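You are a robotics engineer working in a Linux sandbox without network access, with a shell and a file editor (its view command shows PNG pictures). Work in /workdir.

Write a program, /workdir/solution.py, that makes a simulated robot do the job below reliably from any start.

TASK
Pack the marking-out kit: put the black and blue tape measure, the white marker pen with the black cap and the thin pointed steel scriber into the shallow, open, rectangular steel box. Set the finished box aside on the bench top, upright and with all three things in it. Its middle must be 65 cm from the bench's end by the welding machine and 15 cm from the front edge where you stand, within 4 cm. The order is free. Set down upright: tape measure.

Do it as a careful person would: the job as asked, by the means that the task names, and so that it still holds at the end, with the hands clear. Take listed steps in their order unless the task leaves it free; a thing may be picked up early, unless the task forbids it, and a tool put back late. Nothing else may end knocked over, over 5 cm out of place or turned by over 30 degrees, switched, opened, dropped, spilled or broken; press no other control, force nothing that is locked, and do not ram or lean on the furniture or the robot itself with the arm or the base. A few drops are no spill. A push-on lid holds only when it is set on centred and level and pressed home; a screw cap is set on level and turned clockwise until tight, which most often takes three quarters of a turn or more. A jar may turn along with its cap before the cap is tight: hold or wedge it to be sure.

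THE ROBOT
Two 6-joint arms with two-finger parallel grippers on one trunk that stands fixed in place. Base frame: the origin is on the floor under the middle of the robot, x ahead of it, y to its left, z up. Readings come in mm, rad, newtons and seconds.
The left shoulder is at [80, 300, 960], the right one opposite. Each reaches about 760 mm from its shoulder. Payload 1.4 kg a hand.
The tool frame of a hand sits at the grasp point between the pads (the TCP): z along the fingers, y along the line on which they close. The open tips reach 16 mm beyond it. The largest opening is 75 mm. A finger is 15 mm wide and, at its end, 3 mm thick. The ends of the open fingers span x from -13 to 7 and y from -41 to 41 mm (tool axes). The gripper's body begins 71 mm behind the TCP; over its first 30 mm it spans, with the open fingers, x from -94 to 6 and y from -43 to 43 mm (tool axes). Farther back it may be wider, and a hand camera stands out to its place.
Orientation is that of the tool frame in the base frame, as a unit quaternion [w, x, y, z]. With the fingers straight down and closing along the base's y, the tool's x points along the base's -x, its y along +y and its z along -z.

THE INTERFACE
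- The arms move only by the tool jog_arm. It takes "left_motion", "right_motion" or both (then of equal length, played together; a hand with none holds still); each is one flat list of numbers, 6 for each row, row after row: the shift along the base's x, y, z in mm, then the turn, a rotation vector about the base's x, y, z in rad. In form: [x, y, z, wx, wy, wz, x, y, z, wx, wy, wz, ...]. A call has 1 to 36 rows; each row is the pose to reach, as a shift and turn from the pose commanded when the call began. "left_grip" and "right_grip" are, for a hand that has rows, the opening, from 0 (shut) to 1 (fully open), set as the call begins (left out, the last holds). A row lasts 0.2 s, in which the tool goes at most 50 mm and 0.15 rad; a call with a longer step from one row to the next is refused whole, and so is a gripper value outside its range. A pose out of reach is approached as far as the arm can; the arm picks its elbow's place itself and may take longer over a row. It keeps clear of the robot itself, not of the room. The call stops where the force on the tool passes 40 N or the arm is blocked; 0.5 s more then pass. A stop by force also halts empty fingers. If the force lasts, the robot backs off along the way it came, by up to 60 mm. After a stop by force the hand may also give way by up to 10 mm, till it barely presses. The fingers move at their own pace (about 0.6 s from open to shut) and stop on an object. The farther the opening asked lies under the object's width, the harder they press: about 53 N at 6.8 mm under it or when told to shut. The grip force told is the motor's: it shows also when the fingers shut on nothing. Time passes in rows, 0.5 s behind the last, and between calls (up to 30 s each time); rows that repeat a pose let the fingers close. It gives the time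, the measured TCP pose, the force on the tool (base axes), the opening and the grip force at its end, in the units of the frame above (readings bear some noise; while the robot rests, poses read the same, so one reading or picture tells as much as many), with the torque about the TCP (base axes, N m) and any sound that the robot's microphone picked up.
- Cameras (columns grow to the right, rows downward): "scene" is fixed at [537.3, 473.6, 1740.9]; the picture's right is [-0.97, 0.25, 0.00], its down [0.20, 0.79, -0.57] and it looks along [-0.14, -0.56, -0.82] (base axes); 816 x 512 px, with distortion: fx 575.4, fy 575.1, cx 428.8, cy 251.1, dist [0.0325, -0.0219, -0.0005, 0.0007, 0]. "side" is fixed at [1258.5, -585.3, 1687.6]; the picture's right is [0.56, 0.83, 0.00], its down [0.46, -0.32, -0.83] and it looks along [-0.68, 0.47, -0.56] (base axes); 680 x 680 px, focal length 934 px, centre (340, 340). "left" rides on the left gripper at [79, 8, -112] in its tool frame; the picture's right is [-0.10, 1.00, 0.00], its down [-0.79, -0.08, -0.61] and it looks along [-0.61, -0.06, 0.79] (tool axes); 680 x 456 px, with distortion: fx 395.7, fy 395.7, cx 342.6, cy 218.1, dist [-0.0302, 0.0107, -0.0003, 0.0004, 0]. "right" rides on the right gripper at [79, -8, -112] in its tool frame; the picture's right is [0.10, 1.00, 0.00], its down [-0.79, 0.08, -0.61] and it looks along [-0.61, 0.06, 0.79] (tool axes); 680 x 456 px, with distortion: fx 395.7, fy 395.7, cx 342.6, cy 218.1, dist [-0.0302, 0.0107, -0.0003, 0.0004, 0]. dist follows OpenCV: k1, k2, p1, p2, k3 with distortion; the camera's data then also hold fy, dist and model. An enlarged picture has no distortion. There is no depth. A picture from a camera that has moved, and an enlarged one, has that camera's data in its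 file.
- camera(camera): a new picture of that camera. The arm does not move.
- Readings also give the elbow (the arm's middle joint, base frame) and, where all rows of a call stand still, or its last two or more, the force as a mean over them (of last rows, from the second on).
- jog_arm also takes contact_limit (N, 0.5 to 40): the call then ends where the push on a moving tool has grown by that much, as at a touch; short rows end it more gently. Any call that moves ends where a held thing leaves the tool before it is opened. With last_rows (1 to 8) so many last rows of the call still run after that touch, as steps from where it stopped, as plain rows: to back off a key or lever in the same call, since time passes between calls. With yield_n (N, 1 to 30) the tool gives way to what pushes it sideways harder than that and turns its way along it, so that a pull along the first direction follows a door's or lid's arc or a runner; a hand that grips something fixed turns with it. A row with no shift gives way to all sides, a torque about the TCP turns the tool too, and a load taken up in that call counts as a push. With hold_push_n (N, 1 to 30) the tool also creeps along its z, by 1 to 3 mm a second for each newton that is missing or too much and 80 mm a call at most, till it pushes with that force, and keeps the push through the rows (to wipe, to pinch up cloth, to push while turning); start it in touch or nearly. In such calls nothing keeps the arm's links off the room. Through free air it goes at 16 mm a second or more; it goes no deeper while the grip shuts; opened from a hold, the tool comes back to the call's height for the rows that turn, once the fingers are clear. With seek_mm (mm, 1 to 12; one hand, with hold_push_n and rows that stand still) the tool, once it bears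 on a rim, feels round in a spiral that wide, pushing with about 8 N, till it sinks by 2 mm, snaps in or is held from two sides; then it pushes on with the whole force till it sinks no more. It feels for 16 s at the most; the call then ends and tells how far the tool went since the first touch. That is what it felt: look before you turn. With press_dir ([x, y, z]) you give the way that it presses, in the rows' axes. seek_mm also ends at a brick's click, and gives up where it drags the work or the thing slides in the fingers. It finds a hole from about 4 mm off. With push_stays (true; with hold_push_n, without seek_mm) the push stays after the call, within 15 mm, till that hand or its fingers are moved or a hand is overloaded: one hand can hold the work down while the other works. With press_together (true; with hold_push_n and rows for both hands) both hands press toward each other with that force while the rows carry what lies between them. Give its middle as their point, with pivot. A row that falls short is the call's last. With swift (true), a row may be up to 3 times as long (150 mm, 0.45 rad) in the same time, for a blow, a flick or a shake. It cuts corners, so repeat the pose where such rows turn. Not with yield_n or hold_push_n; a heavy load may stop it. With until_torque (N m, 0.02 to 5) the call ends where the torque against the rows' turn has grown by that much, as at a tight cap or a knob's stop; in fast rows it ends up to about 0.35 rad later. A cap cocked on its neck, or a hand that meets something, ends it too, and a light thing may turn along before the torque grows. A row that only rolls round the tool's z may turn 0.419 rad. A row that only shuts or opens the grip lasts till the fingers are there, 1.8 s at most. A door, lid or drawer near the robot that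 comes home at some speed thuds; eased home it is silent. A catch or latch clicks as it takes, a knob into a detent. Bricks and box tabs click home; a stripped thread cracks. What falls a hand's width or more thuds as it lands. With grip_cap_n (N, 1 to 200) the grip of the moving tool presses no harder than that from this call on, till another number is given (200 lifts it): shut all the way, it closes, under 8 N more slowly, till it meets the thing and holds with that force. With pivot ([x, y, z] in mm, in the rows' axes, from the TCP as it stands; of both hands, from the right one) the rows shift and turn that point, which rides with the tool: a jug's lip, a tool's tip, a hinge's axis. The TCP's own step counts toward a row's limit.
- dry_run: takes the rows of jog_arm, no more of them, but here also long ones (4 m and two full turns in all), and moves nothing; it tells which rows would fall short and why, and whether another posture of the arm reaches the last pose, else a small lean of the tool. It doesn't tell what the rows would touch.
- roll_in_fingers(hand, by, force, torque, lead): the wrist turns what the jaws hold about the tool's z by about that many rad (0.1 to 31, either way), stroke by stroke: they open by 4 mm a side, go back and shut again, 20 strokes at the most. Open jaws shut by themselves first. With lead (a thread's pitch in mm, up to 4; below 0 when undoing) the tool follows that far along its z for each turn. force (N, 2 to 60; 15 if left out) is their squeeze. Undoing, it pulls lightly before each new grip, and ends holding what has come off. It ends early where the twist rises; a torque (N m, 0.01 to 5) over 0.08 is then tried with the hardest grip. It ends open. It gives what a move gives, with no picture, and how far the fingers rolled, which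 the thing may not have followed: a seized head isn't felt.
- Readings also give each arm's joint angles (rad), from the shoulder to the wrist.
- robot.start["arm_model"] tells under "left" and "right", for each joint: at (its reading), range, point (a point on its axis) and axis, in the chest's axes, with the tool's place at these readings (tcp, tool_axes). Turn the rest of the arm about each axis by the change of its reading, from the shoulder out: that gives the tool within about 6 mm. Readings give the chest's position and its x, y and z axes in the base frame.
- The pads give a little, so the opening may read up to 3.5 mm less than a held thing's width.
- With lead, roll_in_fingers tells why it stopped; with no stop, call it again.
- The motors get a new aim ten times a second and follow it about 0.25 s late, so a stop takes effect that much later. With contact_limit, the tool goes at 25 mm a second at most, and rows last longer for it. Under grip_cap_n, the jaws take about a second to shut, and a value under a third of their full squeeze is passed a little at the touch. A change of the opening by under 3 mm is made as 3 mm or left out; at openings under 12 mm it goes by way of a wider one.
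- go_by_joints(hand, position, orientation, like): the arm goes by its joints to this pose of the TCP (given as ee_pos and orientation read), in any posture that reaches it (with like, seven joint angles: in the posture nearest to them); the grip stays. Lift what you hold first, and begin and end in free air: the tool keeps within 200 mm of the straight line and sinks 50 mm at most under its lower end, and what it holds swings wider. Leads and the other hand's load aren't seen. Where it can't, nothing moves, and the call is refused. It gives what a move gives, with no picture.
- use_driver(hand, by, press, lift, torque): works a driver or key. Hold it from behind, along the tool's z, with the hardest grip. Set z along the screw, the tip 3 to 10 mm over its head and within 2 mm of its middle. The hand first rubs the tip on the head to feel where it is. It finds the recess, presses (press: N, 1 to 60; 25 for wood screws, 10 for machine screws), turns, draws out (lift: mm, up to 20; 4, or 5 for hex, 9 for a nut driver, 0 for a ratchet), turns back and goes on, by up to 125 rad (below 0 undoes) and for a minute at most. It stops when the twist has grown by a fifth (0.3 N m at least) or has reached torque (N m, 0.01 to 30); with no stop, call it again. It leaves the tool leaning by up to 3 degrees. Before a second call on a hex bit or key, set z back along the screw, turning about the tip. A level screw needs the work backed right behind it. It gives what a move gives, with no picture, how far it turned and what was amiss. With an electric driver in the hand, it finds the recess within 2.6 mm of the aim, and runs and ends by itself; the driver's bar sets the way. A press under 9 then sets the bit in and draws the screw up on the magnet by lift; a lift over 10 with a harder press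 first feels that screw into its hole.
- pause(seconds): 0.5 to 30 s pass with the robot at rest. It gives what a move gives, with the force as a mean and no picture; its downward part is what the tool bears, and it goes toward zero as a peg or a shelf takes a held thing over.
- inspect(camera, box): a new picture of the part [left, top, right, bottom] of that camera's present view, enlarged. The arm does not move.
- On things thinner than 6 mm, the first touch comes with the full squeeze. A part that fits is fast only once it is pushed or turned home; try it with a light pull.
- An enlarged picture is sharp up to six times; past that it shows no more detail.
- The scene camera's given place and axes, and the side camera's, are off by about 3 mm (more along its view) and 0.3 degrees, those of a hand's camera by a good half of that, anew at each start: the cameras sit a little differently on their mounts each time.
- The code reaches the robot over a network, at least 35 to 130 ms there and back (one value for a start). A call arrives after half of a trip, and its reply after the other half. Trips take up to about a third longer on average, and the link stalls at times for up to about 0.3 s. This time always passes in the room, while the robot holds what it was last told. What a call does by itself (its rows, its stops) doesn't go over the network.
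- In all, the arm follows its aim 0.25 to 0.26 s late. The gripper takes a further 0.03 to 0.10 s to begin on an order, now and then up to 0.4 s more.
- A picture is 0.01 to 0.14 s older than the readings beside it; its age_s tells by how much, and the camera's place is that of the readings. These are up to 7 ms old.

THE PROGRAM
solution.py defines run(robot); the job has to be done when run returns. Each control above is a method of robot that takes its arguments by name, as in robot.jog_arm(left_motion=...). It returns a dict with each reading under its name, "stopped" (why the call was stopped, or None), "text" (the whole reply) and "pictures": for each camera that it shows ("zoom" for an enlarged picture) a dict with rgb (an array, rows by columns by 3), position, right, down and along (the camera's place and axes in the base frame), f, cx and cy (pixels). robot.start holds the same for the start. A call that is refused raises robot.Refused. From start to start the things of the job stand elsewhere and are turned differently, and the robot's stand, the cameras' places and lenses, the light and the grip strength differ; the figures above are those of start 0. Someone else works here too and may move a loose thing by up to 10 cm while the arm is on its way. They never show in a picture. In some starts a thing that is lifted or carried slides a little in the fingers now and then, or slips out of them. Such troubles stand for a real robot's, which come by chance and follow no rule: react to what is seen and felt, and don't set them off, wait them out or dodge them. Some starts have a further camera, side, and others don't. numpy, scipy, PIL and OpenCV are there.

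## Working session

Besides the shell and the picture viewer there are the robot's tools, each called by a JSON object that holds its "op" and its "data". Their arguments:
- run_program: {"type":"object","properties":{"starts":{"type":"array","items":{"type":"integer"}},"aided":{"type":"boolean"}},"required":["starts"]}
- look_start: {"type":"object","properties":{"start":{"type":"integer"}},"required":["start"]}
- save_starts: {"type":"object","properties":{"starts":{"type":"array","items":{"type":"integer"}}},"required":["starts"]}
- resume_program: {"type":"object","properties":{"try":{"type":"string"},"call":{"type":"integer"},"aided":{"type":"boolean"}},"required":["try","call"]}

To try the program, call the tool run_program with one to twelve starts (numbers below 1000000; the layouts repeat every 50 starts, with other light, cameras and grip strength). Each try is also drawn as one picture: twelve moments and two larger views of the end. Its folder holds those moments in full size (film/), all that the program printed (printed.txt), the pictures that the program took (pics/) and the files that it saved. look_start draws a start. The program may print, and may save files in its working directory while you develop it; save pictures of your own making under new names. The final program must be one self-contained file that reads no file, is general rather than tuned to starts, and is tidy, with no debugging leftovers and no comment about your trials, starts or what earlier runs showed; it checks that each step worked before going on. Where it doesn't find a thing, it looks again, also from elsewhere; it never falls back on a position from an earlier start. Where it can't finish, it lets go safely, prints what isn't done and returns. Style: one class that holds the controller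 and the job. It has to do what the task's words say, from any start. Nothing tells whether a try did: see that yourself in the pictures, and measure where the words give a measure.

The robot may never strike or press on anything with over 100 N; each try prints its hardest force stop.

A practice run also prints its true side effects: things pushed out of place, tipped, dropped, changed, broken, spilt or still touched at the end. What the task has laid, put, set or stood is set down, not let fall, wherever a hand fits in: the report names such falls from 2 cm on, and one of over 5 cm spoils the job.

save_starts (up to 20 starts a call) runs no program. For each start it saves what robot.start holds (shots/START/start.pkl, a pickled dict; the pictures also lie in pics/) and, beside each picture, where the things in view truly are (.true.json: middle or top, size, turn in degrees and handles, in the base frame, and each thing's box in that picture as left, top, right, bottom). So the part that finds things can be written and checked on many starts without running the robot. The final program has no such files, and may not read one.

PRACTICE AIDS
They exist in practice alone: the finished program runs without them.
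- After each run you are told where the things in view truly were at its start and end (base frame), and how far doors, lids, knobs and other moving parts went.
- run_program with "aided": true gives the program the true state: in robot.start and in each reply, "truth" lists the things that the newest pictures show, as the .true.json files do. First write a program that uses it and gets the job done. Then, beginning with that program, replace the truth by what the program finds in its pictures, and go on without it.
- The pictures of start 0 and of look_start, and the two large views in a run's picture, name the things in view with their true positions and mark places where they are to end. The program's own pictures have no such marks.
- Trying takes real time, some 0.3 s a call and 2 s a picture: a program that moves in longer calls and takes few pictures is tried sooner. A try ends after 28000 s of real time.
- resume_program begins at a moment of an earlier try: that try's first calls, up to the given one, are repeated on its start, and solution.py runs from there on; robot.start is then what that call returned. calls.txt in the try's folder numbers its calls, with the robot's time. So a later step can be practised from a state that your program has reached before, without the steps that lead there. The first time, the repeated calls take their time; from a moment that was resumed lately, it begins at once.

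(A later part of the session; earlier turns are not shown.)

{"op": "run_program", "data": {"starts": [430,431,432,434,436,439,441,442,443,444,446,447], "aided": false}}

```text
start 430: the program ran to its end; ended at 398 s after 185 calls; force stops 0; side effects: none; picture: runs/032_start430/film.png
truly, at the start (base frame, mm): tape measure middle [555.0, -243.0, 933.0], turned 26.0 degrees; steel tray top [482.0, -70.0, 903.0], turned 172.0 degrees; scriber middle [424.0, 198.0, 905.0], turned -81.0 degrees; steel tray middle [482.0, -70.0, 915.0], turned 172.0 degrees; marker pen middle [601.0, 179.0, 909.0], turned -59.0 degrees; front strip on the welding bench top [500.0, -120.0, 900.0], turned -90.0 degrees
truly, at the end (base frame, mm): tape measure middle [432.0, -186.0, 937.0], turned 82.0 degrees; steel tray top [511.0, -200.0, 903.0], turned 173.0 degrees; scriber middle [542.0, -193.0, 908.0], turned -23.0 degrees; steel tray middle [511.0, -200.0, 915.0], turned 173.0 degrees; marker pen middle [535.0, -240.0, 913.0], turned -15.0 degrees; front strip on the welding bench top [500.0, -120.0, 900.0], turned -90.0 degrees
The kit is packed and set aside.

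start 431: the program ran to its end; ended at 399 s after 176 calls; force stops 0; side effects: none; picture: runs/032_start431/film.png
truly, at the start (base frame, mm): tape measure middle [494.0, -179.0, 933.0], turned 169.0 degrees; steel tray top [484.0, 16.0, 903.0], turned -171.0 degrees; scriber middle [431.0, 135.0, 905.0], turned -168.0 degrees; steel tray middle [484.0, 16.0, 915.0], turned -171.0 degrees; marker pen middle [591.0, 201.0, 909.0], turned -157.0 degrees; front strip on the welding bench top [500.0, -120.0, 900.0], turned -90.0 degrees
truly, at the end (base frame, mm): tape measure middle [423.0, -211.0, 937.0], turned -80.0 degrees; steel tray top [510.0, -200.0, 903.0], turned -170.0 degrees; scriber middle [536.0, -172.0, 908.0], turned 175.0 degrees; steel tray middle [510.0, -200.0, 915.0], turned -170.0 degrees; marker pen middle [544.0, -207.0, 913.0], turned 173.0 degrees; front strip on the welding bench top [500.0, -120.0, 900.0], turned -90.0 degrees
The kit is packed and set aside.

start 432: the program ran to its end; ended at 432 s after 191 calls; force stops 0; side effects: none; picture: runs/032_start432/film.png
truly, at the start (base frame, mm): tape measure middle [526.0, -312.0, 933.0], turned 124.0 degrees; steel tray top [565.0, 23.0, 903.0], turned -81.0 degrees; scriber middle [563.0, 320.0, 905.0], turned 9.0 degrees; steel tray middle [565.0, 23.0, 915.0], turned -81.0 degrees; marker pen middle [685.0, 82.0, 909.0], turned 81.0 degrees; front strip on the welding bench top [600.0, -120.0, 900.0], turned -90.0 degrees
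truly, at the end (base frame, mm): tape measure middle [601.0, -277.0, 937.0], turned 172.0 degrees; steel tray top [607.0, -200.0, 903.0], turned -96.0 degrees; scriber middle [587.0, -169.0, 908.0], turned -82.0 degrees; steel tray middle [607.0, -200.0, 915.0], turned -96.0 degrees; marker pen middle [630.0, -177.0, 914.0], turned 99.0 degrees; front strip on the welding bench top [600.0, -120.0, 900.0], turned -90.0 degrees
The kit is packed and set aside.

start 434: the program ran to its end; ended at 383 s after 180 calls; force stops 0; side effects: none; picture: runs/032_start434/film.png
truly, at the start (base frame, mm): tape measure middle [453.0, -292.0, 933.0], turned 132.0 degrees; steel tray top [543.0, -67.0, 903.0], turned 177.0 degrees; scriber middle [425.0, 187.0, 905.0], turned 176.0 degrees; steel tray middle [543.0, -67.0, 915.0], turned 177.0 degrees; marker pen middle [599.0, 218.0, 909.0], turned -16.0 degrees; front strip on the welding bench top [500.0, -120.0, 900.0], turned -90.0 degrees
truly, at the end (base frame, mm): tape measure middle [432.0, -193.0, 937.0], turned -94.0 degrees; steel tray top [512.0, -197.0, 903.0], turned 176.0 degrees; scriber middle [544.0, -176.0, 908.0], turned 162.0 degrees; steel tray middle [512.0, -197.0, 915.0], turned 176.0 degrees; marker pen middle [535.0, -216.0, 913.0], turned -19.0 degrees; front strip on the welding bench top [500.0, -120.0, 900.0], turned -90.0 degrees
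The kit is packed and set aside.

start 436: the program ran to its end; ended at 394 s after 188 calls; force stops 0; side effects: none; picture: runs/032_start436/film.png
truly, at the start (base frame, mm): tape measure middle [408.0, -249.0, 933.0], turned 8.0 degrees; steel tray top [449.0, -50.0, 903.0], turned -112.0 degrees; scriber middle [420.0, 232.0, 905.0], turned -43.0 degrees; steel tray middle [449.0, -50.0, 915.0], turned -112.0 degrees; marker pen middle [633.0, -8.0, 909.0], turned 41.0 degrees; front strip on the welding bench top [500.0, -120.0, 900.0], turned -90.0 degrees
truly, at the end (base frame, mm): tape measure middle [479.0, -277.0, 937.0], turned -22.0 degrees; steel tray top [510.0, -206.0, 903.0], turned -112.0 degrees; scriber middle [500.0, -168.0, 908.0], turned -97.0 degrees; steel tray middle [510.0, -206.0, 915.0], turned -112.0 degrees; marker pen middle [538.0, -186.0, 913.0], turned 83.0 degrees; front strip on the welding bench top [500.0, -120.0, 900.0], turned -90.0 degrees
The kit is packed and set aside.

start 439: the program ran to its end; ended at 428 s after 202 calls; force stops 0; side effects: none; picture: runs/032_start439/film.png
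truly, at the start (base frame, mm): tape measure middle [611.0, -215.0, 933.0], turned 129.0 degrees; steel tray top [573.0, -63.0, 903.0], turned 1.0 degrees; scriber middle [670.0, 102.0, 905.0], turned 94.0 degrees; steel tray middle [573.0, -63.0, 915.0], turned 1.0 degrees; marker pen middle [619.0, 192.0, 909.0], turned -95.0 degrees; front strip on the welding bench top [600.0, -120.0, 900.0], turned -90.0 degrees
truly, at the end (base frame, mm): tape measure middle [528.0, -215.0, 937.0], turned -89.0 degrees; steel tray top [610.0, -209.0, 903.0], turned 2.0 degrees; scriber middle [643.0, -240.0, 908.0], turned 168.0 degrees; steel tray middle [610.0, -209.0, 915.0], turned 2.0 degrees; marker pen middle [638.0, -223.0, 912.0], turned -12.0 degrees; front strip on the welding bench top [600.0, -120.0, 900.0], turned -90.0 degrees
The kit is packed and set aside.

start 441: the program ran to its end; ended at 410 s after 175 calls; force stops 0; side effects: none; picture: runs/032_start441/film.png
truly, at the start (base frame, mm): tape measure middle [451.0, -301.0, 933.0], turned -25.0 degrees; steel tray top [474.0, -53.0, 903.0], turned -93.0 degrees; scriber middle [482.0, 234.0, 905.0], turned 63.0 degrees; steel tray middle [474.0, -53.0, 915.0], turned -93.0 degrees; marker pen middle [620.0, 183.0, 909.0], turned -40.0 degrees; front strip on the welding bench top [500.0, -120.0, 900.0], turned -90.0 degrees
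truly, at the end (base frame, mm): tape measure middle [494.0, -275.0, 937.0], turned -3.0 degrees; steel tray top [509.0, -196.0, 903.0], turned -93.0 degrees; scriber middle [490.0, -166.0, 908.0], turned -108.0 degrees; steel tray middle [509.0, -196.0, 915.0], turned -93.0 degrees; marker pen middle [541.0, -169.0, 913.0], turned -93.0 degrees; front strip on the welding bench top [500.0, -120.0, 900.0], turned -90.0 degrees
The kit is packed and set aside.

start 442: the program ran to its end; ended at 496 s after 239 calls; force stops 0; side effects: none; picture: runs/032_start442/film.png
truly, at the start (base frame, mm): tape measure middle [458.0, -337.0, 933.0], turned 5.0 degrees; steel tray top [540.0, -95.0, 903.0], turned -15.0 degrees; scriber middle [423.0, 252.0, 905.0], turned -151.0 degrees; steel tray middle [540.0, -95.0, 915.0], turned -15.0 degrees; marker pen middle [626.0, 69.0, 909.0], turned 24.0 degrees; front strip on the welding bench top [500.0, -120.0, 900.0], turned -90.0 degrees
truly, at the end (base frame, mm): tape measure middle [425.0, -193.0, 937.0], turned 75.0 degrees; steel tray top [503.0, -212.0, 903.0], turned -15.0 degrees; scriber middle [531.0, -244.0, 908.0], turned 149.0 degrees; steel tray middle [503.0, -212.0, 915.0], turned -15.0 degrees; marker pen middle [538.0, -216.0, 912.0], turned -29.0 degrees; front strip on the welding bench top [500.0, -120.0, 900.0], turned -90.0 degrees
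The kit is packed and set aside.

start 443: the program ran to its end; ended at 393 s after 178 calls; force stops 0; side effects: none; picture: runs/032_start443/film.png
truly, at the start (base frame, mm): tape measure middle [563.0, -265.0, 933.0], turned 13.0 degrees; steel tray top [467.0, -47.0, 903.0], turned -79.0 degrees; scriber middle [495.0, 233.0, 905.0], turned -178.0 degrees; steel tray middle [467.0, -47.0, 915.0], turned -79.0 degrees; marker pen middle [630.0, 78.0, 909.0], turned 73.0 degrees; front strip on the welding bench top [500.0, -120.0, 900.0], turned -90.0 degrees
truly, at the end (base frame, mm): tape measure middle [519.0, -290.0, 937.0], turned 12.0 degrees; steel tray top [506.0, -208.0, 903.0], turned -79.0 degrees; scriber middle [520.0, -175.0, 908.0], turned 116.0 degrees; steel tray middle [506.0, -208.0, 915.0], turned -79.0 degrees; marker pen middle [477.0, -176.0, 913.0], turned 109.0 degrees; front strip on the welding bench top [500.0, -120.0, 900.0], turned -90.0 degrees
The kit is packed and set aside.

start 444: the program ran to its end; ended at 405 s after 170 calls; force stops 0; side effects: none; picture: runs/032_start444/film.png
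truly, at the start (base frame, mm): tape measure middle [526.0, -339.0, 933.0], turned -54.0 degrees; steel tray top [447.0, -108.0, 903.0], turned -93.0 degrees; scriber middle [453.0, 86.0, 905.0], turned -180.0 degrees; steel tray middle [447.0, -108.0, 915.0], turned -93.0 degrees; marker pen middle [597.0, 132.0, 909.0], turned 120.0 degrees; front strip on the welding bench top [500.0, -120.0, 900.0], turned -90.0 degrees
truly, at the end (base frame, mm): tape measure middle [491.0, -281.0, 937.0], turned -2.0 degrees; steel tray top [508.0, -201.0, 903.0], turned -92.0 degrees; scriber middle [488.0, -171.0, 908.0], turned 103.0 degrees; steel tray middle [508.0, -201.0, 915.0], turned -92.0 degrees; marker pen middle [538.0, -174.0, 913.0], turned 96.0 degrees; front strip on the welding bench top [500.0, -120.0, 900.0], turned -90.0 degrees
The kit is packed and set aside.

start 446: the program ran to its end; ended at 466 s after 215 calls; force stops 0; side effects: none; picture: runs/032_start446/film.png
truly, at the start (base frame, mm): tape measure middle [556.0, -313.0, 933.0], turned 162.0 degrees; steel tray top [494.0, -90.0, 903.0], turned -157.0 degrees; scriber middle [449.0, 124.0, 905.0], turned -16.0 degrees; steel tray middle [494.0, -90.0, 915.0], turned -157.0 degrees; marker pen middle [576.0, 135.0, 909.0], turned -78.0 degrees; front strip on the welding bench top [500.0, -120.0, 900.0], turned -90.0 degrees
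truly, at the end (base frame, mm): tape measure middle [434.0, -233.0, 937.0], turned -66.0 degrees; steel tray top [511.0, -198.0, 903.0], turned -157.0 degrees; scriber middle [552.0, -202.0, 908.0], turned 8.0 degrees; steel tray middle [511.0, -198.0, 915.0], turned -157.0 degrees; marker pen middle [537.0, -171.0, 912.0], turned 16.0 degrees; front strip on the welding bench top [500.0, -120.0, 900.0], turned -90.0 degrees
The kit is packed and set aside.

start 447: the program ran to its end; ended at 402 s after 187 calls; force stops 0; side effects: none; picture: runs/032_start447/film.png
truly, at the start (base frame, mm): tape measure middle [429.0, -342.0, 933.0], turned -8.0 degrees; steel tray top [471.0, -41.0, 903.0], turned 16.0 degrees; scriber middle [440.0, 276.0, 905.0], turned -31.0 degrees; steel tray middle [471.0, -41.0, 915.0], turned 16.0 degrees; marker pen middle [619.0, 126.0, 909.0], turned -143.0 degrees; front strip on the welding bench top [500.0, -120.0, 900.0], turned -90.0 degrees; cotton rag middle [762.0, -582.0, 901.0], its own corners [[637.0, -484.0, 901.0], [663.0, -701.0, 901.0], [879.0, -677.0, 901.0], [856.0, -460.0, 901.0]], 100% lying open
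truly, at the end (base frame, mm): tape measure middle [442.0, -228.0, 937.0], turned 105.0 degrees; steel tray top [509.0, -201.0, 903.0], turned 16.0 degrees; scriber middle [528.0, -173.0, 908.0], turned 1.0 degrees; steel tray middle [509.0, -201.0, 915.0], turned 16.0 degrees; marker pen middle [544.0, -206.0, 912.0], turned -171.0 degrees; front strip on the welding bench top [500.0, -120.0, 900.0], turned -90.0 degrees
The kit is packed and set aside.
```

```bash
cd /workdir; cmp solution.py runs/032_start442/solution.py && echo same; cat runs/03[12]*/calls.txt | cut -d' ' -f4- | sed 's/[0-9.]\+//g' | sort | uniq -c | sort -rn | head; cat runs/03[12]*/printed.txt | sort | uniq -c; python3 - <<'EOF'
import glob,re,json,numpy as np
for d in sorted(glob.glob('runs/03[12]*')):
    C=[l.split() for l in open(d+'/calls.txt') if l[0].isdigit()]
    P=sorted(glob.glob(d+'/pics/*.json'))
    print(d[-3:],len(C),sum('left' in p for p in P),sum('right' in p for p in P),end=' | ')
EOF
ls runs/032_start442/film
```

```text
same
   2845 jog_arm
    899 inspect
    772 camera
     24 The kit is packed and set aside.
413 174 13 15 | 415 184 13 18 | 417 193 13 15 | 418 193 13 17 | 419 176 11 18 | 420 210 14 17 | 421 205 17 16 | 422 181 11 20 | 423 179 5 26 | 425 186 13 15 | 427 173 11 19 | 428 176 11 18 | 430 185 11 17 | 431 176 14 15 | 432 191 16 15 | 434 180 11 17 | 436 188 8 22 | 439 202 11 18 | 441 175 12 18 | 442 239 8 27 | 443 178 8 22 | 444 170 11 17 | 446 215 8 26 | 447 187 11 17 | 00_0s.png
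01_21s.png
02_50s.png
03_71s.png
04_91s.png
05_126s.png
06_158s.png
07_203s.png
08_259s.png
09_329s.png
10_412s.png
11_496s.png
```

View /workdir/runs/032_start442/film.png

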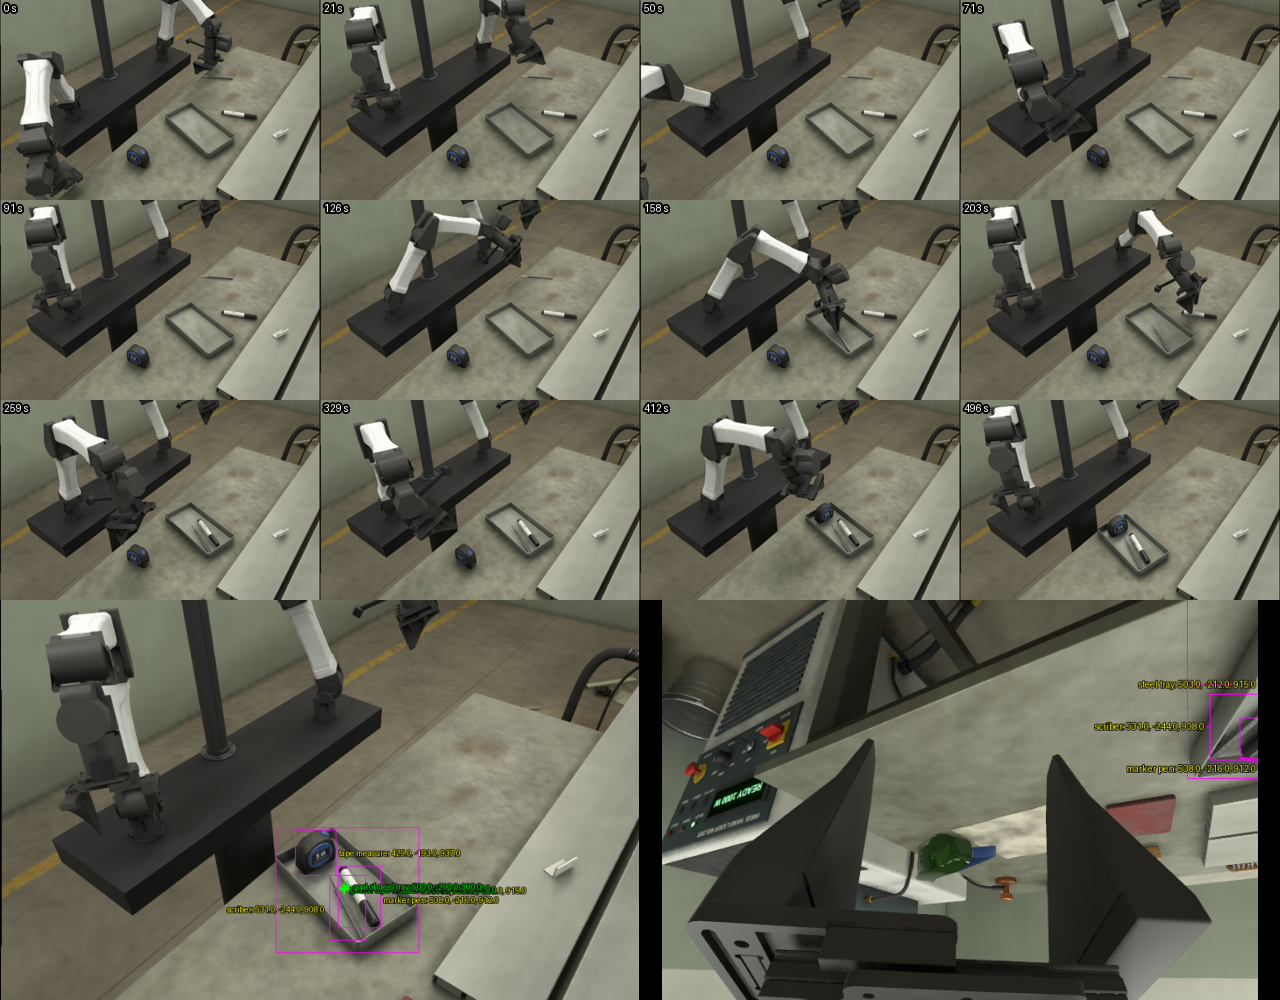

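```bash
cd /workdir && ls -la solution.py && cmp solution.py sol.py && echo same && python3 -c "import ast;t=ast.parse(open('solution.py').read());print([n.name for n in t.body if isinstance(n,ast.ClassDef)], 'run' in [n.name for n in t.body if isinstance(n,ast.FunctionDef)])" && grep -nE "open\(|truth|pickle|imwrite|\.save\(" solution.py; wc -l solution.py; ls -d */ | head -50
```

```text
-rw-r--r-- 1 agent agent 76036 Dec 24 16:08 solution.py
same
['KitPacker'] True
1401 solution.py
cache/
pics/
runs/
shots/
src/
src_bak1/
src_bak2/
src_bak3/
src_bak4/
src_bak5/
src_bak6/
start0/
v/
```

```bash
cd /workdir && for f in $(find . -name printed.txt -newer solution.py 2>/dev/null | sort); do echo "== $f"; tail -n 6 "$f"; done | head -200
```

```text
== ./runs/031_start413/printed.txt
The kit is packed and set aside.
== ./runs/031_start415/printed.txt
The kit is packed and set aside.
== ./runs/031_start417/printed.txt
The kit is packed and set aside.
== ./runs/031_start418/printed.txt
The kit is packed and set aside.
== ./runs/031_start419/printed.txt
The kit is packed and set aside.
== ./runs/031_start420/printed.txt
The kit is packed and set aside.
== ./runs/031_start421/printed.txt
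The kit is packed and set aside.
== ./runs/031_start422/printed.txt
The kit is packed and set aside.
== ./runs/031_start423/printed.txt
The kit is packed and set aside.
== ./runs/031_start425/printed.txt
The kit is packed and set aside.
== ./runs/031_start427/printed.txt
The kit is packed and set aside.
== ./runs/031_start428/printed.txt
The kit is packed and set aside.
== ./runs/032_start430/printed.txt
The kit is packed and set aside.
== ./runs/032_start431/printed.txt
The kit is packed and set aside.
== ./runs/032_start432/printed.txt
The kit is packed and set aside.
== ./runs/032_start434/printed.txt
The kit is packed and set aside.
== ./runs/032_start436/printed.txt
The kit is packed and set aside.
== ./runs/032_start439/printed.txt
The kit is packed and set aside.
== ./runs/032_start441/printed.txt
The kit is packed and set aside.
== ./runs/032_start442/printed.txt
The kit is packed and set aside.
== ./runs/032_start443/printed.txt
The kit is packed and set aside.
== ./runs/032_start444/printed.txt
The kit is packed and set aside.
== ./runs/032_start446/printed.txt
The kit is packed and set aside.
== ./runs/032_start447/printed.txt
The kit is packed and set aside.
```

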